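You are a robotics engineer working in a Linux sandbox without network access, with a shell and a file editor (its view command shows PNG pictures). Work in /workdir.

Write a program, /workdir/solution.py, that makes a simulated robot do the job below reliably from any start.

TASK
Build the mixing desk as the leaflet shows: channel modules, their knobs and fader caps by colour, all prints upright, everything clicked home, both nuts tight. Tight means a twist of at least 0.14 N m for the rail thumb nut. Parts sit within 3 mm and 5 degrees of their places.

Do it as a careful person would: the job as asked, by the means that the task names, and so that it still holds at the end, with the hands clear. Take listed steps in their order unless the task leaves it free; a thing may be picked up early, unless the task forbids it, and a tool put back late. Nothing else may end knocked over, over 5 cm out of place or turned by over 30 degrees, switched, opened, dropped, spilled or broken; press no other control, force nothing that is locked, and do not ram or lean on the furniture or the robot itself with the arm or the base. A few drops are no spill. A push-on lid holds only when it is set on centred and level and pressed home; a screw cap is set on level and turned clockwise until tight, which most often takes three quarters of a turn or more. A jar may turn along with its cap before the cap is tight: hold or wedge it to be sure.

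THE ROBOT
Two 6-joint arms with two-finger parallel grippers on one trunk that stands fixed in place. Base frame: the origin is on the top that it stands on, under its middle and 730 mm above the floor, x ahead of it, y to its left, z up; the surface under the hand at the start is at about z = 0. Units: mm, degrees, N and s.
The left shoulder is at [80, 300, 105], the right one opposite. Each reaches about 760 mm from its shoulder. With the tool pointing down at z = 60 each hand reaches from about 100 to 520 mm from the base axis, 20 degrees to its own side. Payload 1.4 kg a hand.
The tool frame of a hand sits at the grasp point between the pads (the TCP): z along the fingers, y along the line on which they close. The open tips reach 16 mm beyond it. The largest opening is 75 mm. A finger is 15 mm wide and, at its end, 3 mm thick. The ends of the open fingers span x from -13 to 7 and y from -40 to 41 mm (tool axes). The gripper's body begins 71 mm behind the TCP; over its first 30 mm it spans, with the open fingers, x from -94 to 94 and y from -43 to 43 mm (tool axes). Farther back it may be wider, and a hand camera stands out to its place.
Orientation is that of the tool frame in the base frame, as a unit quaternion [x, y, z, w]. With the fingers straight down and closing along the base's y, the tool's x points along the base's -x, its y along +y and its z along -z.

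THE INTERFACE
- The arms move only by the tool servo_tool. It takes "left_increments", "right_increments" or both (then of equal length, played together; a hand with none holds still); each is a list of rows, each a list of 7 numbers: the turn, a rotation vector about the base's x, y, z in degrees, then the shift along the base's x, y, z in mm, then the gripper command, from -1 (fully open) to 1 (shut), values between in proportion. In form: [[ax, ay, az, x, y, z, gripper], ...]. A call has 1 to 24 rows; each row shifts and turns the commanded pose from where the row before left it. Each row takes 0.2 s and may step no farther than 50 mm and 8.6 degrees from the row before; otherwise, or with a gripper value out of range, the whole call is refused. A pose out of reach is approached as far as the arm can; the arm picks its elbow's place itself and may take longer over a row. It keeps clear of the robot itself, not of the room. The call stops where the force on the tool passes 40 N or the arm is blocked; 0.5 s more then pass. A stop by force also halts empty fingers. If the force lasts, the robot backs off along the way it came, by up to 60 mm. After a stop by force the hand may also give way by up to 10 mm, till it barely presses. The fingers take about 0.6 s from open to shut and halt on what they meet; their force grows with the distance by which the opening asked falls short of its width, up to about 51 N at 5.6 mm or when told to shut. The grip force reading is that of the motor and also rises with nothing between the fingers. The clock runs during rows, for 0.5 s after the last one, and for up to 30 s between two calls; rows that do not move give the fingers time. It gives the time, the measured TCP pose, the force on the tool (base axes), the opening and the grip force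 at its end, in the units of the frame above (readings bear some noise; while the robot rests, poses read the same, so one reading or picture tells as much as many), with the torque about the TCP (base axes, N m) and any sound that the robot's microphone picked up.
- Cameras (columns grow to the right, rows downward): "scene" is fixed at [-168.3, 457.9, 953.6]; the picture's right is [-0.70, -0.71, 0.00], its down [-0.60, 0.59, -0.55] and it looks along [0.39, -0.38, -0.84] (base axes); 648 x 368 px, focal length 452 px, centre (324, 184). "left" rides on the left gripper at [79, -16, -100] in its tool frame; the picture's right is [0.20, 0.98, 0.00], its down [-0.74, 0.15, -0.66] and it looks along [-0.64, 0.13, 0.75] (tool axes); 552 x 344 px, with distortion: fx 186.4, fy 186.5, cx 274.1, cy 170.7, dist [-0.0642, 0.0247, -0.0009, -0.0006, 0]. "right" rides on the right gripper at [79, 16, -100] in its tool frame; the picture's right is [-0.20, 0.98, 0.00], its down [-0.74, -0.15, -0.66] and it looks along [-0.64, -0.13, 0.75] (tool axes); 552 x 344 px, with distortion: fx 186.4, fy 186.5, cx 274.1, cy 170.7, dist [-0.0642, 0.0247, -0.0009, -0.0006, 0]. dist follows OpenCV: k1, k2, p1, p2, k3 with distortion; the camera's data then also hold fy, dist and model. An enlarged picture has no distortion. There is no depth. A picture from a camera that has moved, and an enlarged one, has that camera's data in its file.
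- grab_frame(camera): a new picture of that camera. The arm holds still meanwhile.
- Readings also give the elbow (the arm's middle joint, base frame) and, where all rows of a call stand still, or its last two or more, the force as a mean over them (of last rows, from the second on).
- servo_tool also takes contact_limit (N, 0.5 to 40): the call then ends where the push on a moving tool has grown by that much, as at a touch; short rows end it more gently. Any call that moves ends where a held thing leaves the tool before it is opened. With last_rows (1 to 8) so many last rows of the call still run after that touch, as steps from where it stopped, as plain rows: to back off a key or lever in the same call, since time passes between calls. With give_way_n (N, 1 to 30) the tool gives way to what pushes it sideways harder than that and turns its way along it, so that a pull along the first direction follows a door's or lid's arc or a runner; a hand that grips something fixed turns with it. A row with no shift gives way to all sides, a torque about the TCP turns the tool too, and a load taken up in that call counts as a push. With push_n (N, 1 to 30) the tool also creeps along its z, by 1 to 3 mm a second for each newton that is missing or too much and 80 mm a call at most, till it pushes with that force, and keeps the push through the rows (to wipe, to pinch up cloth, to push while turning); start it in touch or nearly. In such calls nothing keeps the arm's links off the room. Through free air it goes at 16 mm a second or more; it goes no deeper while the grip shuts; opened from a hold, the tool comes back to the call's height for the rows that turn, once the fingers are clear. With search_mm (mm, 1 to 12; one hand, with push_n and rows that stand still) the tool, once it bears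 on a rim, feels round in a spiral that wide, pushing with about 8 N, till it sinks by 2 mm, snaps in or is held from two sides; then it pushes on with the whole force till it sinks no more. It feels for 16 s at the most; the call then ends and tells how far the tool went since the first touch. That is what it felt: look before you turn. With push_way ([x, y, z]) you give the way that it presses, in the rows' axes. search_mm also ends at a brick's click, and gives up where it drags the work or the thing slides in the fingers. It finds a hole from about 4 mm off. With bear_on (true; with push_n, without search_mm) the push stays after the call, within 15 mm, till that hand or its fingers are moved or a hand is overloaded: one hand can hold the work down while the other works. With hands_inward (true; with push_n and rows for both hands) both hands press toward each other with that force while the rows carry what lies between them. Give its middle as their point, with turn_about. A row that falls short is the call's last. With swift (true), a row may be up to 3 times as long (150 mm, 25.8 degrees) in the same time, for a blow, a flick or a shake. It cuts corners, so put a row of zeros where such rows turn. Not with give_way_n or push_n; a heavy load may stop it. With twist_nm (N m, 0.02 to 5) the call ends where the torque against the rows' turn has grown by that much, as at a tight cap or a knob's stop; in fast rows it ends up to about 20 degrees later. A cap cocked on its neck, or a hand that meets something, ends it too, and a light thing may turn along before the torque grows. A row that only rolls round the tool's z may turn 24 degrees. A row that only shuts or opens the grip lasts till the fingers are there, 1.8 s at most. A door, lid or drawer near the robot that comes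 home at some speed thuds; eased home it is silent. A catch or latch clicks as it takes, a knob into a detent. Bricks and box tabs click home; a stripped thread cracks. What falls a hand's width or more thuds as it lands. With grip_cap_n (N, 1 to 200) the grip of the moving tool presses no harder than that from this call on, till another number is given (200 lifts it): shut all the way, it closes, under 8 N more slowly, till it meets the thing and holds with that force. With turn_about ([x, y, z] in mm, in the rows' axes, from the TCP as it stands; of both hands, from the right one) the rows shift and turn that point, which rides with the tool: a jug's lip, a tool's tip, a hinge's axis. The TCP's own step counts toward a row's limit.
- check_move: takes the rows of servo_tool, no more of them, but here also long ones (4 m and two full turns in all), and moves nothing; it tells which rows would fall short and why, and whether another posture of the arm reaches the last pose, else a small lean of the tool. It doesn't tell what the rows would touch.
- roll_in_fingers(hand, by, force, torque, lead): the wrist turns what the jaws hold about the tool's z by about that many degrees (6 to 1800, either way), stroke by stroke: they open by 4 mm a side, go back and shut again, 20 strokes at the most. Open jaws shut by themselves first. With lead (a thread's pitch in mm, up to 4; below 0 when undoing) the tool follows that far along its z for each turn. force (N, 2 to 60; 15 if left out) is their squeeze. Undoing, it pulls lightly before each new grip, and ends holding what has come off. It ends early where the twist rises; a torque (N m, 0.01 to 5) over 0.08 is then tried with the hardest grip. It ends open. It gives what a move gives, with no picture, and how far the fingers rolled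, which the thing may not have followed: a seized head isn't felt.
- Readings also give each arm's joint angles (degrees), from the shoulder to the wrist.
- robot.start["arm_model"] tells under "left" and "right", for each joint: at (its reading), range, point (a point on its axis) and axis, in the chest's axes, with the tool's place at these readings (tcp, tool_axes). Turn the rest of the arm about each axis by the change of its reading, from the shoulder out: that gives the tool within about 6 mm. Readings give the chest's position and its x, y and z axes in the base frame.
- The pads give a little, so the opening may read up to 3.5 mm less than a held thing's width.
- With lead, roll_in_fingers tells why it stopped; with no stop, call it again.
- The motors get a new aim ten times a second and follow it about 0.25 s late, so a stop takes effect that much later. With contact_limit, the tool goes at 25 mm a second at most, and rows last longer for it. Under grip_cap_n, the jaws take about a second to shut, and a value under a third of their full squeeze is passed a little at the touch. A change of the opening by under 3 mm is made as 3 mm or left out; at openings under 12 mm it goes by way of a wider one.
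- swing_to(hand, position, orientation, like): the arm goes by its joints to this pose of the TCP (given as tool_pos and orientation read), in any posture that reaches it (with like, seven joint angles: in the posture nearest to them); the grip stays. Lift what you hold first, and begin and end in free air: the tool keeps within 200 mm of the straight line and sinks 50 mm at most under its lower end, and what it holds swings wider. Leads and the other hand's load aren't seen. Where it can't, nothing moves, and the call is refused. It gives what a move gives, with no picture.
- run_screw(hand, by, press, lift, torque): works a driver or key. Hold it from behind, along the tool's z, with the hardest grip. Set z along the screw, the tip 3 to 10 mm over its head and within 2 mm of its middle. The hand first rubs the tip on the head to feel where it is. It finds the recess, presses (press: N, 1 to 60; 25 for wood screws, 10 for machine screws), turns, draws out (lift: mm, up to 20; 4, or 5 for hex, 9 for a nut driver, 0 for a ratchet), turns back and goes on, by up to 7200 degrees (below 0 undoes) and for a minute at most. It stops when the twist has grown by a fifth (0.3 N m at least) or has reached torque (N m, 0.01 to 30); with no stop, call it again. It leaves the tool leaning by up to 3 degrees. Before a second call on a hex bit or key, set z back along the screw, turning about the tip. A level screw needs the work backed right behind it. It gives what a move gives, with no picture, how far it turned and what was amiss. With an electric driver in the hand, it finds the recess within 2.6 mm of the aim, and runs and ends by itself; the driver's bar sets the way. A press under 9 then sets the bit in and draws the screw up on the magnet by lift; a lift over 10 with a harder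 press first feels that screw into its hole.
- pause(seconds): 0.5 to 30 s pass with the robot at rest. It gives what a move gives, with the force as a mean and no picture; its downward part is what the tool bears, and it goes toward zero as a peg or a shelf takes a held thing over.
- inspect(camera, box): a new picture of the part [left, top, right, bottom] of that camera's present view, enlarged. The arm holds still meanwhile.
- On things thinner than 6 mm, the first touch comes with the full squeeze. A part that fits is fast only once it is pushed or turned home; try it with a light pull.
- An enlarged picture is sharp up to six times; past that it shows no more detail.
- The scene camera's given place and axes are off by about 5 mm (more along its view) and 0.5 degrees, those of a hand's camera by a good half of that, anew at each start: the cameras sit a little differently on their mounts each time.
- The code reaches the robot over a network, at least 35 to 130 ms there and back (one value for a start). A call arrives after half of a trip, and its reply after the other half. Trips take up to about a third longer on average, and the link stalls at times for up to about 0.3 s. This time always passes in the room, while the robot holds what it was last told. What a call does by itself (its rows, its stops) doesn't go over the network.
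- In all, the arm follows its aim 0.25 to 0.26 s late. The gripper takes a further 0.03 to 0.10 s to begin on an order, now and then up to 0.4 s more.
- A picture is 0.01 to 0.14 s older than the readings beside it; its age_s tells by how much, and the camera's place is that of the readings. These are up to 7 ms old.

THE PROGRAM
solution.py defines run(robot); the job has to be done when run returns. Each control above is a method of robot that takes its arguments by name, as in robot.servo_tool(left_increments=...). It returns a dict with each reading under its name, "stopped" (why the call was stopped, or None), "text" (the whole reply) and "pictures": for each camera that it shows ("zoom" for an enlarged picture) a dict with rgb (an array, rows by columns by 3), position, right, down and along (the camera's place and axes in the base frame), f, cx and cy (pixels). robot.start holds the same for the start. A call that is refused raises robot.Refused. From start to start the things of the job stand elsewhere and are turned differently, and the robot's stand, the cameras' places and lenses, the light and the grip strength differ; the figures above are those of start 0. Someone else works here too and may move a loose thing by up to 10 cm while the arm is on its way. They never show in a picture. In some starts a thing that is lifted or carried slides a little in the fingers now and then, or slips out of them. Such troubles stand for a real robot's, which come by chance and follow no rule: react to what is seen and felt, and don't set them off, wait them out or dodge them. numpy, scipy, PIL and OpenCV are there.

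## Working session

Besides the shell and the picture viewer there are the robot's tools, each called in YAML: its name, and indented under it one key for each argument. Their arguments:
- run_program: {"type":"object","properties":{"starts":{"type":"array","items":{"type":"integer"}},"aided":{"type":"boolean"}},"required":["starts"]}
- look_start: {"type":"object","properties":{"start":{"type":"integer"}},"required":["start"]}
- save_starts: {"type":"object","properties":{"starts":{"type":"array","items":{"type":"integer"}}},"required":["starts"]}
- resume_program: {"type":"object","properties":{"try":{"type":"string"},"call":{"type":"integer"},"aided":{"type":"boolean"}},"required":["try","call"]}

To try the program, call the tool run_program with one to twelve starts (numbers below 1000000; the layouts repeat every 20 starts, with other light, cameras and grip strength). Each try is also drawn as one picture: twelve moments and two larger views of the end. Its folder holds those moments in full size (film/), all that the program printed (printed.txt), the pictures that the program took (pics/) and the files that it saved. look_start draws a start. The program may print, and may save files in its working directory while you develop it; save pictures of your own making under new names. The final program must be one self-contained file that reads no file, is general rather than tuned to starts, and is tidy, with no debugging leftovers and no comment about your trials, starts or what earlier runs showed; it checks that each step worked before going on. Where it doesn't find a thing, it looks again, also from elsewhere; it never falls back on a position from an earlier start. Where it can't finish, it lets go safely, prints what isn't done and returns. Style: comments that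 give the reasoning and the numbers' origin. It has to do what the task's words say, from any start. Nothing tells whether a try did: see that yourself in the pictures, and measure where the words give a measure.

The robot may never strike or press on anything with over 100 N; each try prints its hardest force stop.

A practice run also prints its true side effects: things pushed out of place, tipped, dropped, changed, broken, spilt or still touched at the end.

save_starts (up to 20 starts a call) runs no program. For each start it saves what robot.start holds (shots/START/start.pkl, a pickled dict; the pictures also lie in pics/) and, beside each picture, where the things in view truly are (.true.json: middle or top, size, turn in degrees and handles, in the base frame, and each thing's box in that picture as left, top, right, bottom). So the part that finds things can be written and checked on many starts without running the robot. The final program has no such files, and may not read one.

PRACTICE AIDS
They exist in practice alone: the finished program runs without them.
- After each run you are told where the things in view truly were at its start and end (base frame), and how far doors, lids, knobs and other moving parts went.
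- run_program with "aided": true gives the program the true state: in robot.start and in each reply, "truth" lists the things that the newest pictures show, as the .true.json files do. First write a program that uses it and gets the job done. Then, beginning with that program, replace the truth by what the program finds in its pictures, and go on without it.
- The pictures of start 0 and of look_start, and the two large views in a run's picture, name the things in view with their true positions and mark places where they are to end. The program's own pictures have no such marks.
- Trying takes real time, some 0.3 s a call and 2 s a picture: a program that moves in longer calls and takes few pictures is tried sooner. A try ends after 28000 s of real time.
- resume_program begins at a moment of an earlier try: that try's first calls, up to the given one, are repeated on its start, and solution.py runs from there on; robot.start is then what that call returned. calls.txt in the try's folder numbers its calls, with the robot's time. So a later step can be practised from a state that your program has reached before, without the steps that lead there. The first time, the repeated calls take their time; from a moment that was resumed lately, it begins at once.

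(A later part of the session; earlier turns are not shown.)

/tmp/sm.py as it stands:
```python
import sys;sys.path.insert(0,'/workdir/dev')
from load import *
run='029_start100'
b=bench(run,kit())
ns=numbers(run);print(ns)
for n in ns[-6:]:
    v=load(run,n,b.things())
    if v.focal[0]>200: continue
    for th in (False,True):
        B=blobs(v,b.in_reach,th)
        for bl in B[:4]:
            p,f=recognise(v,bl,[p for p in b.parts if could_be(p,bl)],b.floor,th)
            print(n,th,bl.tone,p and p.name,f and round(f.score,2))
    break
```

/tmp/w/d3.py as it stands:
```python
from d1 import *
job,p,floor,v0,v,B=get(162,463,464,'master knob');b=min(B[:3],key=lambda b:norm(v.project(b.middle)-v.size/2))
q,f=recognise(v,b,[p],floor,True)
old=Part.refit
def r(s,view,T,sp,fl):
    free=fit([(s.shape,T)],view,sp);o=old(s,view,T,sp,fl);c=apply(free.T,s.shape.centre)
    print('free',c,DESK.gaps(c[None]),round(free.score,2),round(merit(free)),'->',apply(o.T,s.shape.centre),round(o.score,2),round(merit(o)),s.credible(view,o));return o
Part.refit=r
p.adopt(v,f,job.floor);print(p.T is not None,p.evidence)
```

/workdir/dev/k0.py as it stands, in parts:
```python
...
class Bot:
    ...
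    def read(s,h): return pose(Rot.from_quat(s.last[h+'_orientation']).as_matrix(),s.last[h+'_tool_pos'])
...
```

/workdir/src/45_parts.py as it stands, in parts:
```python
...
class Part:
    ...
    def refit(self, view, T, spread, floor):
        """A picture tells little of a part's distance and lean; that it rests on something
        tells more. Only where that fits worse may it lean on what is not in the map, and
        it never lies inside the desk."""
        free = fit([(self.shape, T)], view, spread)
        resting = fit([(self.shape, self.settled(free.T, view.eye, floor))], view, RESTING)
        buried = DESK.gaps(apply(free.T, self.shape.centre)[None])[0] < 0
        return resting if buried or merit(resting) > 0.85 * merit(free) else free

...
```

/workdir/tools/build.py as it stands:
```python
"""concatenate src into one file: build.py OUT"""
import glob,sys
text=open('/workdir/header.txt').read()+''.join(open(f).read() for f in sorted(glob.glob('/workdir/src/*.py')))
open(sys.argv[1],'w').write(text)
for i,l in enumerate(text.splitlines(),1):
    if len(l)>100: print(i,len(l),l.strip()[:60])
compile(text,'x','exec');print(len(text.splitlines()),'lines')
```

```bash
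cd /workdir; sed -i 's/buried = DESK.gaps(apply(free.T, self.shape.centre)\[None\])\[0\] < 0/buried = DESK.solids[0].gaps(apply(free.T, self.shape.centre)[None])[0] < 0/; s/it never lies inside the desk."""/it never lies inside the desk'"'"'s case."""/' src/45_parts.py; grep -n "buried" -B4 -A1 src/45_parts.py; cd /tmp/w; python d3.py; python /tmp/sm.py 2>&1 | tail -2; cd /workdir; python tools/build.py solution.py; awk 'length>100' solution.py; mkdir -p bak_040; cp -r src bak_040/; cp solution.py bak_040/solution_built.txt; grep -n "open(\|pickle\|truth\|log(" solution.py; cat > /tmp/w/names.py <<'E'
import ast,builtins,symtable
src=open('/workdir/solution.py').read();ns={};exec(compile(src,'s','exec'),ns)
def walk(t):
    for s in t.get_symbols():
        if s.is_global() and s.is_referenced() and s.get_name() not in ns and not hasattr(builtins,s.get_name()): print('undefined',s.get_name(),t.get_name())
    for c in t.get_children(): walk(c)
walk(symtable.symtable(src,'s','exec'))
import re
for n in set(re.findall(r'def (\w+)',src))|{k for k in ns if k.isupper()}:
    if len(re.findall(r'\b'+n+r'\b',src))<2: print('unused',n)
E
python /tmp/w/names.py
```

```text
169-        tells more. Only where that fits worse may it lean on what is not in the map, and
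170-        it never lies inside the desk's case."""
171-        free = fit([(self.shape, T)], view, spread)
172-        resting = fit([(self.shape, self.settled(free.T, view.eye, floor))], view, RESTING)
173:        buried = DESK.solids[0].gaps(apply(free.T, self.shape.centre)[None])[0] < 0
174:        return resting if buried or merit(resting) > 0.85 * merit(free) else free
175-
free [ -61.44 -108.64   11.06] [-1.05] 0.84 44 -> [ -61.44 -108.64   11.06] 0.84 44 True
free [ -61.04 -111.1    -2.51] [-2.51] 0.8 53 -> [ -61.95 -106.43    9.67] 0.53 19 False
True [43.6  19.24]
46 True orange None None
46 True green None None
2737 lines
638:    The spread (see leeway) says how far from the given pose the truth may be.
undefined i top
undefined colour top
```

run_program:
  starts: [200,201,202,203,204,205,206,207,208,209,210,211]

```text
start 200: the program ran to its end; ended at 1540 s after 987 calls; force stops 0; side effects: none; picture: runs/040_start200/film.png
truly, at the start (base frame, mm): module clamp rail middle [138.0, -37.0, 10.0], turned -60.0 degrees; red channel module middle [429.0, 346.0, 34.0], turned -90.0 degrees; red channel knob middle [289.0, -183.0, 19.0], turned 35.0 degrees; red fader cap middle [242.0, 269.0, 18.0], turned -93.0 degrees; green channel module middle [429.0, 407.0, 34.0], turned -90.0 degrees; yellow channel module middle [429.0, 224.0, 34.0], turned -90.0 degrees; green fader cap middle [275.0, 325.0, 18.0], turned 24.0 degrees; yellow fader cap middle [293.0, 407.0, 18.0], turned -95.0 degrees; blue channel module middle [429.0, 285.0, 34.0], turned -90.0 degrees; blue channel knob middle [234.0, -235.0, 19.0], turned 102.0 degrees; blue fader cap middle [317.0, 365.0, 18.0], turned 115.0 degrees; yellow channel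 knob middle [244.0, -344.0, 9.0], turned -7.0 degrees; rail thumb nut middle [408.0, -210.0, 18.0], turned 174.0 degrees; rail thumb nut middle [433.0, -258.0, 18.0], turned -13.0 degrees; level meter module middle [483.0, -183.0, 29.0], turned -90.0 degrees; plug-in battery pack middle [464.0, -342.0, 24.0], turned 83.0 degrees
truly, at the end (base frame, mm): module clamp rail middle [415.0, 59.0, 66.0], turned 90.0 degrees; red channel module middle [354.0, 137.0, 59.0], turned -90.0 degrees; red channel knob middle [377.0, 137.0, 78.0], turned -61.0 degrees; red fader cap middle [315.0, 137.0, 77.0], turned -90.0 degrees; green channel module middle [354.0, 33.0, 59.0], turned -90.0 degrees; yellow channel module middle [354.0, 85.0, 59.0], turned -90.0 degrees; green channel knob middle [377.0, 33.0, 78.0], turned -46.0 degrees; green fader cap middle [315.0, 33.0, 77.0], turned 90.0 degrees; yellow fader cap middle [315.0, 85.0, 77.0], turned -89.0 degrees; blue channel module middle [354.0, -19.0, 59.0], turned -90.0 degrees; blue channel knob middle [377.0, -19.0, 78.0], turned -30.0 degrees; blue fader cap middle [315.0, -19.0, 77.0], turned 90.0 degrees; yellow channel knob middle [377.0, 85.0, 78.0], turned 144.0 degrees; rail thumb nut middle [416.0, 111.0, 83.0], turned -41.0 degrees; rail thumb nut middle [416.0, 7.0, 83.0], turned -8.0 degrees; level meter module middle [451.0, -80.0, 54.0], turned -90.0 degrees
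rail: no hand could get round it, so it has been dragged aside
The desk is built.

start 201: the program ran to its end; ended at 1307 s after 943 calls; force stops 0; side effects: none; picture: runs/040_start201/film.png
truly, at the start (base frame, mm): module clamp rail middle [145.0, -44.0, 10.0], turned -80.0 degrees; red channel module middle [429.0, 246.0, 34.0], turned -90.0 degrees; red channel knob middle [228.0, -273.0, 19.0], turned 116.0 degrees; red fader cap middle [199.0, 68.0, 14.0], turned -101.0 degrees; green channel module middle [429.0, 307.0, 34.0], turned -90.0 degrees; yellow channel module middle [429.0, 124.0, 34.0], turned -90.0 degrees; green fader cap middle [198.0, 205.0, 14.0], turned 124.0 degrees; yellow fader cap middle [237.0, 294.0, 18.0], turned 124.0 degrees; blue channel module middle [429.0, 185.0, 34.0], turned -90.0 degrees; blue channel knob middle [273.0, -360.0, 19.0], turned -90.0 degrees; blue fader cap middle [254.0, 230.0, 18.0], turned 15.0 degrees; yellow channel knob middle [268.0, -391.0, 19.0], turned 6.0 degrees; rail thumb nut middle [403.0, -275.0, 18.0], turned -90.0 degrees; rail thumb nut middle [403.0, -335.0, 18.0], turned -90.0 degrees; level meter module middle [521.0, -320.0, 27.0], turned 66.0 degrees; plug-in battery pack middle [212.0, -416.0, 29.0], turned 112.0 degrees
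truly, at the end (base frame, mm): module clamp rail middle [415.0, -40.0, 66.0], turned -90.0 degrees; red channel module middle [354.0, 37.0, 59.0], turned -90.0 degrees; red channel knob middle [377.0, 37.0, 78.0], turned -79.0 degrees; red fader cap middle [315.0, 37.0, 77.0], turned 90.0 degrees; green channel module middle [354.0, -67.0, 59.0], turned -90.0 degrees; yellow channel module middle [354.0, -15.0, 59.0], turned -90.0 degrees; green channel knob middle [377.0, -67.0, 78.0], turned 169.0 degrees; green fader cap middle [315.0, -67.0, 77.0], turned -90.0 degrees; yellow fader cap middle [315.0, -15.0, 77.0], turned 90.0 degrees; blue channel module middle [354.0, -119.0, 59.0], turned -90.0 degrees; blue channel knob middle [377.0, -119.0, 78.0], turned -102.0 degrees; yellow channel knob middle [377.0, -15.0, 78.0], turned -133.0 degrees; rail thumb nut middle [416.0, -93.0, 83.0], turned -92.0 degrees; rail thumb nut middle [416.0, 11.0, 83.0], turned -108.0 degrees; level meter module middle [450.0, -180.0, 54.0], turned -90.0 degrees; plug-in battery pack middle [464.0, -45.0, 56.0], turned -90.0 degrees
right nut: it is no longer where it was
The desk is built.

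start 202: the program ran to its end; ended at 2027 s after 1628 calls; force stops 0; side effects: none; picture: runs/040_start202/film.png
truly, at the start (base frame, mm): module clamp rail middle [139.0, -117.0, 10.0], turned 104.0 degrees; red channel module middle [429.0, 246.0, 34.0], turned -90.0 degrees; red channel knob middle [195.0, -301.0, 9.0], turned 89.0 degrees; red fader cap middle [231.0, 37.0, 18.0], turned 164.0 degrees; green channel module middle [429.0, 307.0, 34.0], turned -90.0 degrees; yellow channel module middle [429.0, 124.0, 34.0], turned -90.0 degrees; green fader cap middle [187.0, 160.0, 8.0], turned -177.0 degrees; yellow fader cap middle [267.0, 354.0, 8.0], turned 171.0 degrees; blue channel module middle [429.0, 185.0, 34.0], turned -90.0 degrees; blue channel knob middle [273.0, -360.0, 19.0], turned -90.0 degrees; blue fader cap middle [248.0, 208.0, 18.0], turned 47.0 degrees; yellow channel knob middle [222.0, -402.0, 19.0], turned 175.0 degrees; rail thumb nut middle [403.0, -275.0, 18.0], turned -90.0 degrees; rail thumb nut middle [430.0, -328.0, 18.0], turned 130.0 degrees; level meter module middle [483.0, -283.0, 29.0], turned -90.0 degrees; plug-in battery pack middle [380.0, -340.0, 29.0], turned 89.0 degrees
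truly, at the end (base frame, mm): module clamp rail middle [416.0, -40.0, 66.0], turned 90.0 degrees; red channel module middle [354.0, 37.0, 59.0], turned -90.0 degrees; red channel knob middle [377.0, 37.0, 78.0], turned -5.0 degrees; red fader cap middle [315.0, 37.0, 77.0], turned 90.0 degrees; green channel module middle [354.0, -67.0, 59.0], turned -90.0 degrees; yellow channel module middle [355.0, -15.0, 59.0], turned -90.0 degrees; green channel knob middle [378.0, -67.0, 78.0], turned 53.0 degrees; green fader cap middle [316.0, -67.0, 77.0], turned 91.0 degrees; yellow fader cap middle [316.0, -15.0, 77.0], turned -90.0 degrees; blue channel module middle [355.0, -119.0, 59.0], turned -90.0 degrees; blue channel knob middle [378.0, -119.0, 78.0], turned 157.0 degrees; blue fader cap middle [316.0, -119.0, 77.0], turned -91.0 degrees; yellow channel knob middle [378.0, -15.0, 78.0], turned 173.0 degrees; rail thumb nut middle [416.0, 11.0, 83.0], turned -123.0 degrees; rail thumb nut middle [416.0, -93.0, 83.0], turned 36.0 degrees; level meter module middle [450.0, -180.0, 54.0], turned -90.0 degrees
red knob: it meets something above its seat
red fader cap: it is no longer where it was
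aerial: it does not go in
aerial: the right arm cannot reach
aerial: it does not go in
The desk is built.

start 203: the program ran to its end; ended at 1239 s after 892 calls; force stops 0; side effects: none; picture: runs/040_start203/film.png
truly, at the start (base frame, mm): module clamp rail middle [139.0, -91.0, 10.0], turned -69.0 degrees; red channel module middle [429.0, 246.0, 34.0], turned -90.0 degrees; red channel knob middle [273.0, -313.0, 19.0], turned -90.0 degrees; red fader cap middle [271.0, 114.0, 18.0], turned -17.0 degrees; green channel module middle [406.0, 335.0, 26.0], turned 90.0 degrees; yellow channel module middle [429.0, 124.0, 34.0], turned -90.0 degrees; green channel knob middle [233.0, -263.0, 19.0], turned -116.0 degrees; green fader cap middle [316.0, 174.0, 18.0], turned 153.0 degrees; yellow fader cap middle [293.0, 307.0, 18.0], turned -95.0 degrees; blue channel module middle [429.0, 185.0, 34.0], turned -90.0 degrees; blue channel knob middle [189.0, -354.0, 9.0], turned 90.0 degrees; yellow channel knob middle [213.0, -411.0, 19.0], turned 47.0 degrees; rail thumb nut middle [403.0, -275.0, 18.0], turned -90.0 degrees; rail thumb nut middle [403.0, -335.0, 18.0], turned -90.0 degrees; level meter module middle [483.0, -283.0, 29.0], turned -90.0 degrees; plug-in battery pack middle [468.0, -354.0, 30.0], turned -156.0 degrees
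truly, at the end (base frame, mm): module clamp rail middle [415.0, -40.0, 66.0], turned 90.0 degrees; red channel module middle [354.0, 37.0, 59.0], turned -90.0 degrees; red channel knob middle [378.0, 37.0, 78.0], turned 140.0 degrees; green channel module middle [354.0, -67.0, 59.0], turned -90.0 degrees; yellow channel module middle [355.0, -15.0, 59.0], turned -90.0 degrees; yellow fader cap middle [316.0, -15.0, 77.0], turned -90.0 degrees; blue fader cap middle [316.0, -119.0, 77.0], turned 90.0 degrees; yellow channel knob middle [378.0, -15.0, 78.0], turned -2.0 degrees; rail thumb nut middle [416.0, 11.0, 83.0], turned 113.0 degrees; level meter module middle [450.0, -180.0, 54.0], turned -90.0 degrees; plug-in battery pack middle [464.0, -45.0, 56.0], turned -90.0 degrees; stub aerial middle [465.0, 43.0, 81.0], turned -90.0 degrees
The desk is built.

start 204: the program ran to its end; ended at 1332 s after 935 calls; force stops 0; side effects: none; picture: runs/040_start204/film.png
truly, at the start (base frame, mm): module clamp rail middle [171.0, 12.0, 9.0], turned 77.0 degrees; red channel module middle [429.0, 346.0, 34.0], turned -90.0 degrees; red channel knob middle [248.0, -195.0, 19.0], turned 155.0 degrees; red fader cap middle [193.0, 178.0, 8.0], turned -108.0 degrees; green channel module middle [429.0, 407.0, 34.0], turned -90.0 degrees; yellow channel module middle [429.0, 224.0, 34.0], turned -90.0 degrees; green channel knob middle [166.0, -165.0, 9.0], turned 117.0 degrees; green fader cap middle [219.0, 239.0, 18.0], turned 40.0 degrees; yellow fader cap middle [221.0, 407.0, 18.0], turned 133.0 degrees; blue channel module middle [429.0, 285.0, 34.0], turned -90.0 degrees; blue channel knob middle [197.0, -248.0, 9.0], turned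 -170.0 degrees; blue fader cap middle [219.0, 365.0, 18.0], turned -142.0 degrees; yellow channel knob middle [207.0, -339.0, 9.0], turned 155.0 degrees; rail thumb nut middle [403.0, -175.0, 18.0], turned -90.0 degrees; rail thumb nut middle [438.0, -238.0, 18.0], turned -120.0 degrees; level meter module middle [483.0, -183.0, 29.0], turned -90.0 degrees
truly, at the end (base frame, mm): module clamp rail middle [417.0, 60.0, 66.0], turned -90.0 degrees; red channel module middle [354.0, 137.0, 59.0], turned -90.0 degrees; red channel knob middle [377.0, 137.0, 78.0], turned 52.0 degrees; red fader cap middle [315.0, 137.0, 77.0], turned -90.0 degrees; green channel module middle [354.0, 33.0, 59.0], turned -90.0 degrees; yellow channel module middle [355.0, 85.0, 59.0], turned -90.0 degrees; green channel knob middle [377.0, 33.0, 78.0], turned -150.0 degrees; green fader cap middle [315.0, 33.0, 77.0], turned -91.0 degrees; yellow fader cap middle [316.0, 85.0, 77.0], turned 90.0 degrees; blue channel module middle [354.0, -19.0, 59.0], turned -90.0 degrees; blue channel knob middle [377.0, -19.0, 78.0], turned 118.0 degrees; blue fader cap middle [315.0, -19.0, 77.0], turned 90.0 degrees; yellow channel knob middle [378.0, 85.0, 78.0], turned 151.0 degrees; rail thumb nut middle [416.0, 111.0, 83.0], turned 72.0 degrees; rail thumb nut middle [416.0, 7.0, 83.0], turned 1.0 degrees; level meter module middle [451.0, -80.0, 54.0], turned -90.0 degrees
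phones knob: it is no longer where it was
The desk is built.

start 205: the program ran to its end; ended at 1335 s after 900 calls; force stops 0; side effects: none; picture: runs/040_start205/film.png
truly, at the start (base frame, mm): module clamp rail middle [169.0, 7.0, 16.0], turned 58.0 degrees; red channel module middle [429.0, 346.0, 34.0], turned -90.0 degrees; red channel knob middle [266.0, -191.0, 19.0], turned -59.0 degrees; red fader cap middle [210.0, 202.0, 18.0], turned 55.0 degrees; green channel module middle [429.0, 407.0, 34.0], turned -90.0 degrees; yellow channel module middle [429.0, 224.0, 34.0], turned -90.0 degrees; green channel knob middle [196.0, -113.0, 9.0], turned 46.0 degrees; green fader cap middle [215.0, 300.0, 18.0], turned -166.0 degrees; yellow fader cap middle [199.0, 419.0, 14.0], turned -127.0 degrees; blue channel module middle [429.0, 285.0, 34.0], turned -90.0 degrees; blue channel knob middle [295.0, -260.0, 19.0], turned 99.0 degrees; yellow channel knob middle [295.0, -303.0, 19.0], turned 83.0 degrees; rail thumb nut middle [416.0, -157.0, 18.0], turned -133.0 degrees; rail thumb nut middle [383.0, -250.0, 18.0], turned 156.0 degrees; level meter module middle [483.0, -183.0, 29.0], turned -90.0 degrees; plug-in battery pack middle [538.0, -280.0, 27.0], turned 67.0 degrees
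truly, at the end (base frame, mm): module clamp rail middle [415.0, 60.0, 66.0], turned 90.0 degrees; red channel module middle [354.0, 137.0, 59.0], turned -90.0 degrees; red channel knob middle [377.0, 137.0, 78.0], turned -172.0 degrees; red fader cap middle [315.0, 137.0, 77.0], turned -90.0 degrees; green channel module middle [354.0, 33.0, 59.0], turned -90.0 degrees; yellow channel module middle [354.0, 85.0, 59.0], turned -90.0 degrees; green channel knob middle [377.0, 33.0, 78.0], turned 74.0 degrees; green fader cap middle [315.0, 33.0, 77.0], turned -90.0 degrees; yellow fader cap middle [315.0, 85.0, 77.0], turned 90.0 degrees; blue channel module middle [354.0, -19.0, 59.0], turned -90.0 degrees; blue channel knob middle [377.0, -19.0, 78.0], turned -50.0 degrees; blue fader cap middle [315.0, -19.0, 77.0], turned 91.0 degrees; yellow channel knob middle [377.0, 85.0, 78.0], turned -32.0 degrees; rail thumb nut middle [416.0, 111.0, 83.0], turned 16.0 degrees; rail thumb nut middle [416.0, 7.0, 83.0], turned 48.0 degrees; level meter module middle [449.0, -80.0, 54.0], turned -90.0 degrees
yellow fader cap: it is no longer where it was
The desk is built.

start 206: the program ran to its end; ended at 1286 s after 863 calls; force stops 0; side effects: none; picture: runs/040_start206/film.png
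truly, at the start (base frame, mm): module clamp rail middle [162.0, -61.0, 16.0], turned -43.0 degrees; red channel module middle [429.0, 246.0, 34.0], turned -90.0 degrees; red channel knob middle [231.0, -308.0, 19.0], turned -78.0 degrees; red fader cap middle [189.0, 156.0, 8.0], turned 7.0 degrees; green channel module middle [429.0, 307.0, 34.0], turned -90.0 degrees; yellow channel module middle [429.0, 124.0, 34.0], turned -90.0 degrees; green channel knob middle [235.0, -191.0, 19.0], turned -5.0 degrees; green fader cap middle [319.0, 187.0, 18.0], turned 85.0 degrees; yellow fader cap middle [319.0, 322.0, 18.0], turned 51.0 degrees; blue channel module middle [429.0, 185.0, 34.0], turned -90.0 degrees; blue channel knob middle [273.0, -360.0, 19.0], turned -90.0 degrees; blue fader cap middle [256.0, 249.0, 18.0], turned -27.0 degrees; yellow channel knob middle [223.0, -395.0, 19.0], turned 41.0 degrees; rail thumb nut middle [429.0, -272.0, 18.0], turned -176.0 degrees; rail thumb nut middle [426.0, -361.0, 18.0], turned 29.0 degrees; level meter module middle [496.0, -275.0, 29.0], turned -55.0 degrees
truly, at the end (base frame, mm): module clamp rail middle [415.0, -40.0, 66.0], turned -90.0 degrees; red channel module middle [353.0, 37.0, 59.0], turned -90.0 degrees; red channel knob middle [376.0, 37.0, 78.0], turned 94.0 degrees; red fader cap middle [314.0, 37.0, 77.0], turned 90.0 degrees; green channel module middle [354.0, -67.0, 59.0], turned -90.0 degrees; yellow channel module middle [354.0, -15.0, 59.0], turned -90.0 degrees; green channel knob middle [377.0, -67.0, 78.0], turned -170.0 degrees; green fader cap middle [315.0, -67.0, 77.0], turned -90.0 degrees; yellow fader cap middle [315.0, -15.0, 77.0], turned 91.0 degrees; blue channel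 module middle [354.0, -119.0, 59.0], turned -90.0 degrees; blue channel knob middle [377.0, -119.0, 78.0], turned -89.0 degrees; blue fader cap middle [315.0, -119.0, 77.0], turned 90.0 degrees; yellow channel knob middle [377.0, -15.0, 78.0], turned -37.0 degrees; rail thumb nut middle [416.0, -93.0, 83.0], turned 96.0 degrees; rail thumb nut middle [416.0, 11.0, 83.0], turned -30.0 degrees; level meter module middle [450.0, -180.0, 54.0], turned -90.0 degrees
The desk is built.

start 207: the program ran to its end; ended at 1217 s after 865 calls; force stops 0; side effects: none; picture: runs/040_start207/film.png
truly, at the start (base frame, mm): module clamp rail middle [129.0, 89.0, 17.0], turned -122.0 degrees; red channel module middle [379.0, 396.0, 34.0], turned -90.0 degrees; red channel knob middle [161.0, -160.0, 19.0], turned 45.0 degrees; red fader cap middle [148.0, 211.0, 14.0], turned -75.0 degrees; green channel module middle [379.0, 457.0, 34.0], turned -90.0 degrees; yellow channel module middle [379.0, 274.0, 34.0], turned -90.0 degrees; green channel knob middle [142.0, -71.0, 9.0], turned -89.0 degrees; yellow fader cap middle [244.0, 488.0, 14.0], turned -26.0 degrees; blue channel module middle [379.0, 335.0, 34.0], turned -90.0 degrees; blue channel knob middle [215.0, -178.0, 19.0], turned -142.0 degrees; yellow channel knob middle [165.0, -257.0, 19.0], turned -20.0 degrees; rail thumb nut middle [395.0, -122.0, 18.0], turned 128.0 degrees; rail thumb nut middle [388.0, -164.0, 18.0], turned 160.0 degrees; level meter module middle [477.0, -148.0, 25.0], turned 173.0 degrees; plug-in battery pack middle [500.0, -264.0, 29.0], turned -127.0 degrees; stub aerial middle [353.0, -245.0, 59.0], turned -90.0 degrees
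truly, at the end (base frame, mm): module clamp rail middle [366.0, 110.0, 66.0], turned -91.0 degrees; red channel module middle [304.0, 187.0, 59.0], turned -90.0 degrees; red channel knob middle [327.0, 187.0, 78.0], turned -117.0 degrees; red fader cap middle [265.0, 187.0, 77.0], turned 90.0 degrees; green channel module middle [304.0, 83.0, 59.0], turned -90.0 degrees; yellow channel module middle [305.0, 135.0, 59.0], turned -90.0 degrees; green channel knob middle [327.0, 83.0, 78.0], turned -55.0 degrees; green fader cap middle [265.0, 83.0, 77.0], turned 90.0 degrees; yellow fader cap middle [266.0, 135.0, 77.0], turned -90.0 degrees; blue channel module middle [304.0, 31.0, 59.0], turned -90.0 degrees; blue channel knob middle [327.0, 31.0, 78.0], turned 171.0 degrees; blue fader cap middle [265.0, 31.0, 77.0], turned -90.0 degrees; yellow channel knob middle [328.0, 135.0, 78.0], turned 169.0 degrees; rail thumb nut middle [366.0, 161.0, 83.0], turned -158.0 degrees; rail thumb nut middle [366.0, 57.0, 83.0], turned -29.0 degrees; level meter module middle [400.0, -30.0, 54.0], turned -90.0 degrees
The desk is built.

start 208: the program ran to its end; ended at 1243 s after 888 calls; force stops 0; side effects: none; picture: runs/040_start208/film.png
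truly, at the start (base frame, mm): module clamp rail middle [179.0, -20.0, 10.0], turned 89.0 degrees; red channel module middle [429.0, 246.0, 34.0], turned -90.0 degrees; red channel knob middle [299.0, -307.0, 19.0], turned 109.0 degrees; red fader cap middle [211.0, 148.0, 18.0], turned -174.0 degrees; green channel module middle [421.0, 331.0, 27.0], turned 67.0 degrees; yellow channel module middle [429.0, 124.0, 34.0], turned -90.0 degrees; green channel knob middle [227.0, -210.0, 19.0], turned 117.0 degrees; green fader cap middle [220.0, 202.0, 18.0], turned -130.0 degrees; yellow fader cap middle [257.0, 320.0, 18.0], turned 175.0 degrees; blue channel module middle [429.0, 185.0, 34.0], turned -90.0 degrees; blue channel knob middle [224.0, -327.0, 19.0], turned 48.0 degrees; blue fader cap middle [293.0, 246.0, 18.0], turned -100.0 degrees; yellow channel knob middle [193.0, -388.0, 9.0], turned 91.0 degrees; rail thumb nut middle [403.0, -275.0, 18.0], turned -90.0 degrees; rail thumb nut middle [432.0, -326.0, 18.0], turned -94.0 degrees; level meter module middle [483.0, -283.0, 29.0], turned -90.0 degrees
truly, at the end (base frame, mm): module clamp rail middle [415.0, -40.0, 66.0], turned 90.0 degrees; red channel module middle [354.0, 37.0, 59.0], turned -90.0 degrees; red channel knob middle [377.0, 37.0, 78.0], turned -1.0 degrees; red fader cap middle [315.0, 37.0, 77.0], turned -89.0 degrees; green channel module middle [354.0, -67.0, 59.0], turned -90.0 degrees; yellow channel module middle [355.0, -15.0, 59.0], turned -90.0 degrees; green channel knob middle [377.0, -67.0, 78.0], turned 172.0 degrees; green fader cap middle [315.0, -67.0, 77.0], turned 90.0 degrees; yellow fader cap middle [316.0, -15.0, 77.0], turned 90.0 degrees; blue channel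 module middle [354.0, -119.0, 59.0], turned -90.0 degrees; blue channel knob middle [377.0, -119.0, 78.0], turned 173.0 degrees; blue fader cap middle [315.0, -119.0, 77.0], turned 90.0 degrees; yellow channel knob middle [378.0, -15.0, 78.0], turned 92.0 degrees; rail thumb nut middle [416.0, 11.0, 83.0], turned 112.0 degrees; rail thumb nut middle [416.0, -93.0, 83.0], turned -101.0 degrees; plug-in battery pack middle [464.0, -45.0, 56.0], turned -90.0 degrees
The desk is built.

start 209: the program ran to its end; ended at 1243 s after 816 calls; force stops 0; side effects: none; picture: runs/040_start209/film.png
truly, at the start (base frame, mm): module clamp rail middle [193.0, 60.0, 10.0], turned -87.0 degrees; red channel module middle [429.0, 446.0, 34.0], turned -90.0 degrees; red channel knob middle [193.0, -121.0, 9.0], turned 94.0 degrees; red fader cap middle [322.0, 308.0, 18.0], turned 113.0 degrees; green channel module middle [407.0, 544.0, 25.0], turned 90.0 degrees; yellow channel module middle [429.0, 324.0, 34.0], turned -90.0 degrees; green channel knob middle [260.0, -51.0, 19.0], turned -67.0 degrees; green fader cap middle [308.0, 394.0, 18.0], turned -21.0 degrees; blue channel module middle [429.0, 385.0, 34.0], turned -90.0 degrees; blue channel knob middle [228.0, -149.0, 19.0], turned 101.0 degrees; blue fader cap middle [229.0, 415.0, 18.0], turned 38.0 degrees; yellow channel knob middle [239.0, -198.0, 19.0], turned -88.0 degrees; rail thumb nut middle [403.0, -75.0, 18.0], turned -90.0 degrees; rail thumb nut middle [380.0, -115.0, 18.0], turned -83.0 degrees; level meter module middle [483.0, -83.0, 29.0], turned -90.0 degrees; plug-in battery pack middle [558.0, -136.0, 29.0], turned 130.0 degrees
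truly, at the end (base frame, mm): module clamp rail middle [416.0, 160.0, 66.0], turned 90.0 degrees; red channel module middle [353.0, 237.0, 59.0], turned -90.0 degrees; red channel knob middle [377.0, 237.0, 78.0], turned -128.0 degrees; red fader cap middle [315.0, 237.0, 77.0], turned 90.0 degrees; green channel module middle [353.0, 133.0, 59.0], turned -90.0 degrees; yellow channel module middle [354.0, 185.0, 59.0], turned -90.0 degrees; green channel knob middle [377.0, 133.0, 78.0], turned -63.0 degrees; green fader cap middle [315.0, 133.0, 77.0], turned -90.0 degrees; yellow fader cap middle [315.0, 185.0, 77.0], turned 89.0 degrees; blue channel module middle [354.0, 81.0, 59.0], turned -90.0 degrees; blue channel knob middle [377.0, 81.0, 78.0], turned -16.0 degrees; blue fader cap middle [315.0, 81.0, 77.0], turned -90.0 degrees; yellow channel knob middle [377.0, 185.0, 78.0], turned 96.0 degrees; rail thumb nut middle [416.0, 211.0, 83.0], turned 53.0 degrees; rail thumb nut middle [416.0, 107.0, 83.0], turned 142.0 degrees; level meter module middle [451.0, 20.0, 54.0], turned -90.0 degrees
The desk is built.

start 210: the program ran to its end; ended at 1343 s after 922 calls; force stops 0; side effects: none; picture: runs/040_start210/film.png
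truly, at the start (base frame, mm): module clamp rail middle [152.0, -71.0, 10.0], turned -93.0 degrees; red channel module middle [429.0, 146.0, 34.0], turned -90.0 degrees; red channel knob middle [216.0, -436.0, 19.0], turned -135.0 degrees; red fader cap middle [261.0, 17.0, 18.0], turned 21.0 degrees; green channel module middle [416.0, 225.0, 32.0], turned -66.0 degrees; yellow channel module middle [429.0, 24.0, 34.0], turned -90.0 degrees; green channel knob middle [210.0, -388.0, 19.0], turned -79.0 degrees; green fader cap middle [227.0, 56.0, 18.0], turned -5.0 degrees; yellow fader cap middle [246.0, 198.0, 18.0], turned -165.0 degrees; blue channel module middle [429.0, 85.0, 34.0], turned -90.0 degrees; blue channel knob middle [273.0, -460.0, 19.0], turned -90.0 degrees; blue fader cap middle [200.0, 135.0, 15.0], turned -114.0 degrees; yellow channel knob middle [217.0, -520.0, 19.0], turned 133.0 degrees; rail thumb nut middle [400.0, -364.0, 18.0], turned -2.0 degrees; rail thumb nut middle [402.0, -422.0, 18.0], turned 32.0 degrees; level meter module middle [471.0, -384.0, 29.0], turned 52.0 degrees
truly, at the end (base frame, mm): module clamp rail middle [416.0, -140.0, 66.0], turned 90.0 degrees; red channel module middle [354.0, -63.0, 59.0], turned -90.0 degrees; red channel knob middle [377.0, -63.0, 78.0], turned 113.0 degrees; red fader cap middle [315.0, -63.0, 77.0], turned -90.0 degrees; green channel module middle [354.0, -167.0, 59.0], turned -90.0 degrees; yellow channel module middle [355.0, -115.0, 59.0], turned -90.0 degrees; green channel knob middle [377.0, -167.0, 78.0], turned 75.0 degrees; green fader cap middle [315.0, -167.0, 77.0], turned -90.0 degrees; yellow fader cap middle [316.0, -115.0, 77.0], turned 91.0 degrees; blue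 channel module middle [354.0, -219.0, 59.0], turned -90.0 degrees; blue channel knob middle [377.0, -219.0, 78.0], turned -24.0 degrees; blue fader cap middle [315.0, -219.0, 77.0], turned 89.0 degrees; yellow channel knob middle [378.0, -115.0, 78.0], turned -154.0 degrees; rail thumb nut middle [416.0, -89.0, 83.0], turned -146.0 degrees; rail thumb nut middle [416.0, -193.0, 83.0], turned 160.0 degrees; level meter module middle [450.0, -280.0, 54.0], turned -90.0 degrees
blue fader cap: it is no longer where it was
battery: it is not to be seen between the fingers
The desk is built.

start 211: the program ran to its end; ended at 1339 s after 910 calls; force stops 0; side effects: none; picture: runs/040_start211/film.png
truly, at the start (base frame, mm): module clamp rail middle [101.0, 62.0, 10.0], turned 91.0 degrees; red channel module middle [379.0, 346.0, 34.0], turned -90.0 degrees; red channel knob middle [223.0, -213.0, 19.0], turned -90.0 degrees; red fader cap middle [214.0, 218.0, 18.0], turned 177.0 degrees; green channel module middle [379.0, 407.0, 34.0], turned -90.0 degrees; yellow channel module middle [379.0, 224.0, 34.0], turned -90.0 degrees; green fader cap middle [199.0, 271.0, 18.0], turned 21.0 degrees; yellow fader cap middle [257.0, 384.0, 18.0], turned 39.0 degrees; blue channel module middle [379.0, 285.0, 34.0], turned -90.0 degrees; blue channel knob middle [207.0, -258.0, 19.0], turned 10.0 degrees; blue fader cap middle [197.0, 355.0, 18.0], turned -100.0 degrees; yellow channel knob middle [222.0, -352.0, 9.0], turned 5.0 degrees; rail thumb nut middle [377.0, -163.0, 18.0], turned -122.0 degrees; rail thumb nut middle [353.0, -235.0, 18.0], turned -90.0 degrees; level meter module middle [433.0, -183.0, 29.0], turned -90.0 degrees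; plug-in battery pack middle [498.0, -264.0, 29.0], turned 96.0 degrees
truly, at the end (base frame, mm): module clamp rail middle [366.0, 60.0, 66.0], turned 90.0 degrees; red channel module middle [304.0, 137.0, 59.0], turned -90.0 degrees; red channel knob middle [327.0, 137.0, 78.0], turned -130.0 degrees; red fader cap middle [265.0, 137.0, 77.0], turned 90.0 degrees; green channel module middle [304.0, 33.0, 59.0], turned -90.0 degrees; yellow channel module middle [305.0, 85.0, 59.0], turned -90.0 degrees; green fader cap middle [265.0, 33.0, 77.0], turned -90.0 degrees; yellow fader cap middle [266.0, 85.0, 77.0], turned 91.0 degrees; blue channel module middle [304.0, -19.0, 59.0], turned -90.0 degrees; blue channel knob middle [327.0, -19.0, 78.0], turned -65.0 degrees; blue fader cap middle [265.0, -19.0, 77.0], turned 89.0 degrees; yellow channel knob middle [328.0, 85.0, 78.0], turned 87.0 degrees; rail thumb nut middle [366.0, 7.0, 83.0], turned -28.0 degrees; rail thumb nut middle [366.0, 111.0, 83.0], turned -125.0 degrees; level meter module middle [401.0, -80.0, 54.0], turned -90.0 degrees; plug-in battery pack middle [414.0, 56.0, 56.0], turned -90.0 degrees
yellow knob: it is not to be seen between the fingers
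meter: it is no longer where it was
The desk is built.
```

```bash
cd /workdir; cmp solution.py bak_040/solution_built.txt && echo same; cat tools/ends.py; python tools/ends.py 040; ls runs/040_start200 runs/040_start200/film; for d in runs/040_*; do echo $d $(cat $d/printed.txt | tr '\n' ';'); done
```

```text
same
"""ends.py RUNPREFIX: the desk in the last film frame of each try, enlarged"""
import sys,glob,cv2,numpy as np
ims=[]
for d in sorted(glob.glob(f'/workdir/runs/{sys.argv[1]}_*')):
    im=cv2.imread(sorted(glob.glob(d+'/film/*.png'))[-1]);hsv=cv2.cvtColor(im,cv2.COLOR_BGR2HSV)
    g=(hsv[...,0]>50)&(hsv[...,0]<85)&(hsv[...,1]>110)&(hsv[...,2]>50);g[:30]=0;g[:,:60]=0
    n,l,st,c=cv2.connectedComponentsWithStats(g.astype(np.uint8));k=1+st[1:,4].argmax();x,y=c[k].astype(int)
    t=cv2.resize(im[max(y-80,0):y+70,x-60:x+100],(480,450),interpolation=cv2.INTER_CUBIC)
    cv2.putText(t,d.split('start')[1],(5,25),0,0.8,(0,0,255),2);ims.append(t)
while len(ims)%4: ims.append(ims[0]*0)
cv2.imwrite('/workdir/view/a.png',np.vstack([np.hstack(ims[i:i+4]) for i in range(0,len(ims),4)]))
runs/040_start200:
calls.txt
film
film.png
pics
printed.txt
solution.py

runs/040_start200/film:
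00_0s.png
01_47s.png
02_89s.png
03_145s.png
04_235s.png
05_381s.png
06_532s.png
07_736s.png
08_908s.png
09_1118s.png
10_1310s.png
11_1540s.png
runs/040_start200 rail: no hand could get round it, so it has been dragged aside;The desk is built.;
runs/040_start201 right nut: it is no longer where it was;The desk is built.;
runs/040_start202 red knob: it meets something above its seat;red fader cap: it is no longer where it was;aerial: it does not go in;aerial: the right arm cannot reach;aerial: it does not go in;The desk is built.;
runs/040_start203 The desk is built.;
runs/040_start204 phones knob: it is no longer where it was;The desk is built.;
runs/040_start205 yellow fader cap: it is no longer where it was;The desk is built.;
runs/040_start206 The desk is built.;
runs/040_start207 The desk is built.;
runs/040_start208 The desk is built.;
runs/040_start209 The desk is built.;
runs/040_start210 blue fader cap: it is no longer where it was;battery: it is not to be seen between the fingers;The desk is built.;
runs/040_start211 yellow knob: it is not to be seen between the fingers;meter: it is no longer where it was;The desk is built.;
```

View /workdir/view/a.png

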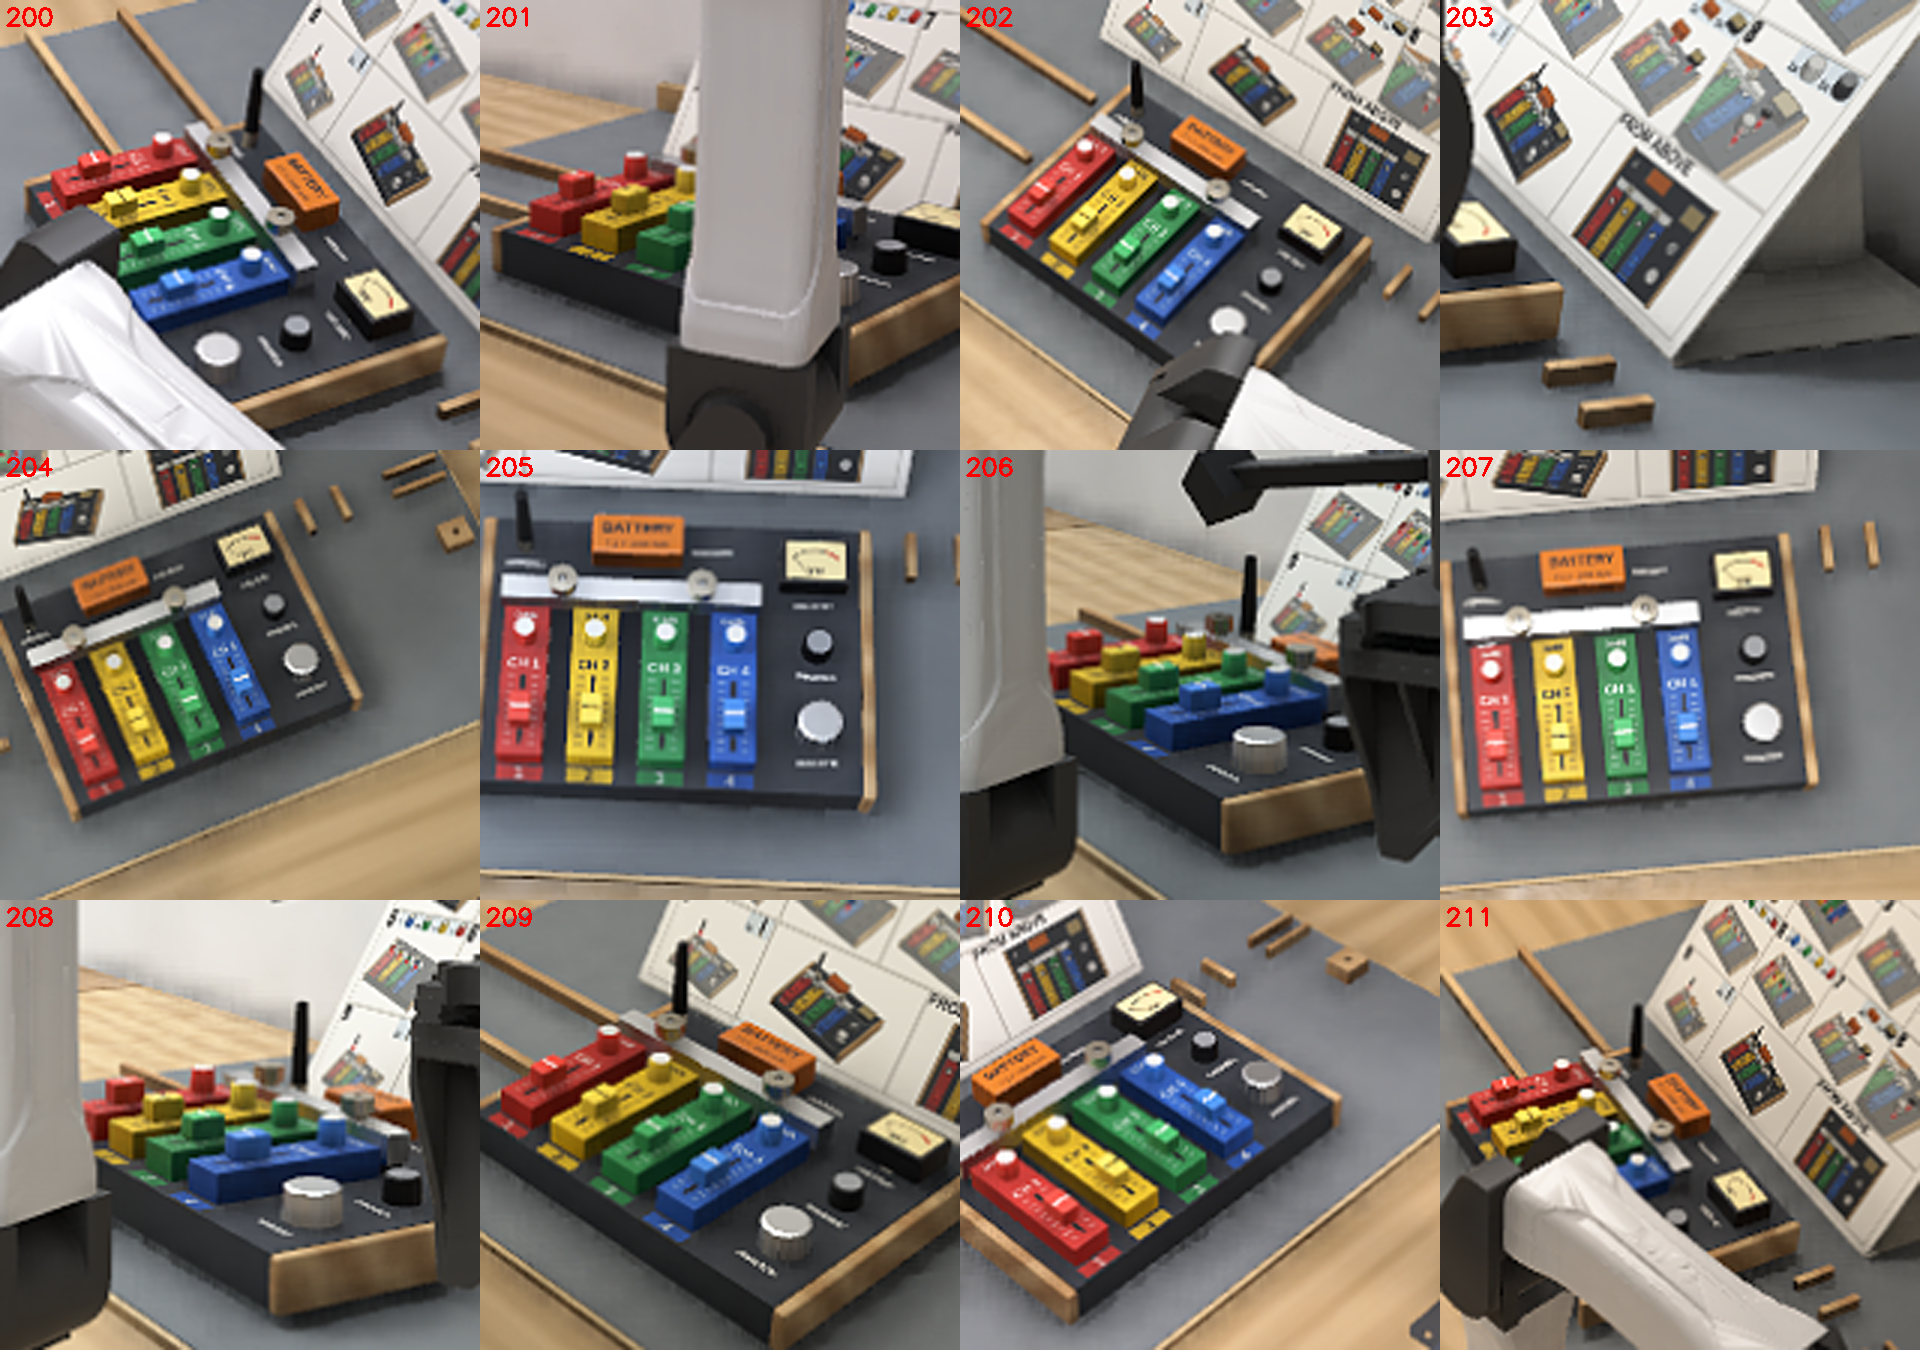

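```bash
cd /workdir; ls runs/040_start201/pics | tail -6; cat > /tmp/w/fin.py <<'E'
import glob,cv2,numpy as np,json
ims=[]
for s in (201,203,206,208,210,211):
    P=sorted(glob.glob(f'/workdir/runs/040_start{s}/pics/*.png'))
    print(s,len(P),[p.split('/')[-1] for p in P[-3:]])
    im=cv2.imread(f'/workdir/runs/040_start{s}/film.png');print(im.shape)
E
python /tmp/w/fin.py; tail -8 runs/040_start201/calls.txt | cut -c1-160
```

```text
986_zoom.json
986_zoom.png
988_zoom.json
988_zoom.png
990_zoom.json
990_zoom.png
201 235 ['986_zoom.png', '988_zoom.png', '990_zoom.png']
(1000, 1280, 3)
203 205 ['931_zoom.png', '933_zoom.png', '943_zoom.png']
(1000, 1280, 3)
206 193 ['902_zoom.png', '904_zoom.png', '915_zoom.png']
(1000, 1280, 3)
208 207 ['927_zoom.png', '929_zoom.png', '938_zoom.png']
(1000, 1280, 3)
210 221 ['963_zoom.png', '965_zoom.png', '976_zoom.png']
(1000, 1280, 3)
211 223 ['952_zoom.png', '954_zoom.png', '963_zoom.png']
(1000, 1280, 3)
936 1292.8 s servo_tool
937 1293.8 s servo_tool
938 1295.2 s servo_tool
939 1296.2 s servo_tool
940 1297.2 s servo_tool
941 1299.2 s servo_tool
942 1304.7 s servo_tool
943 1306.7 s servo_tool
```

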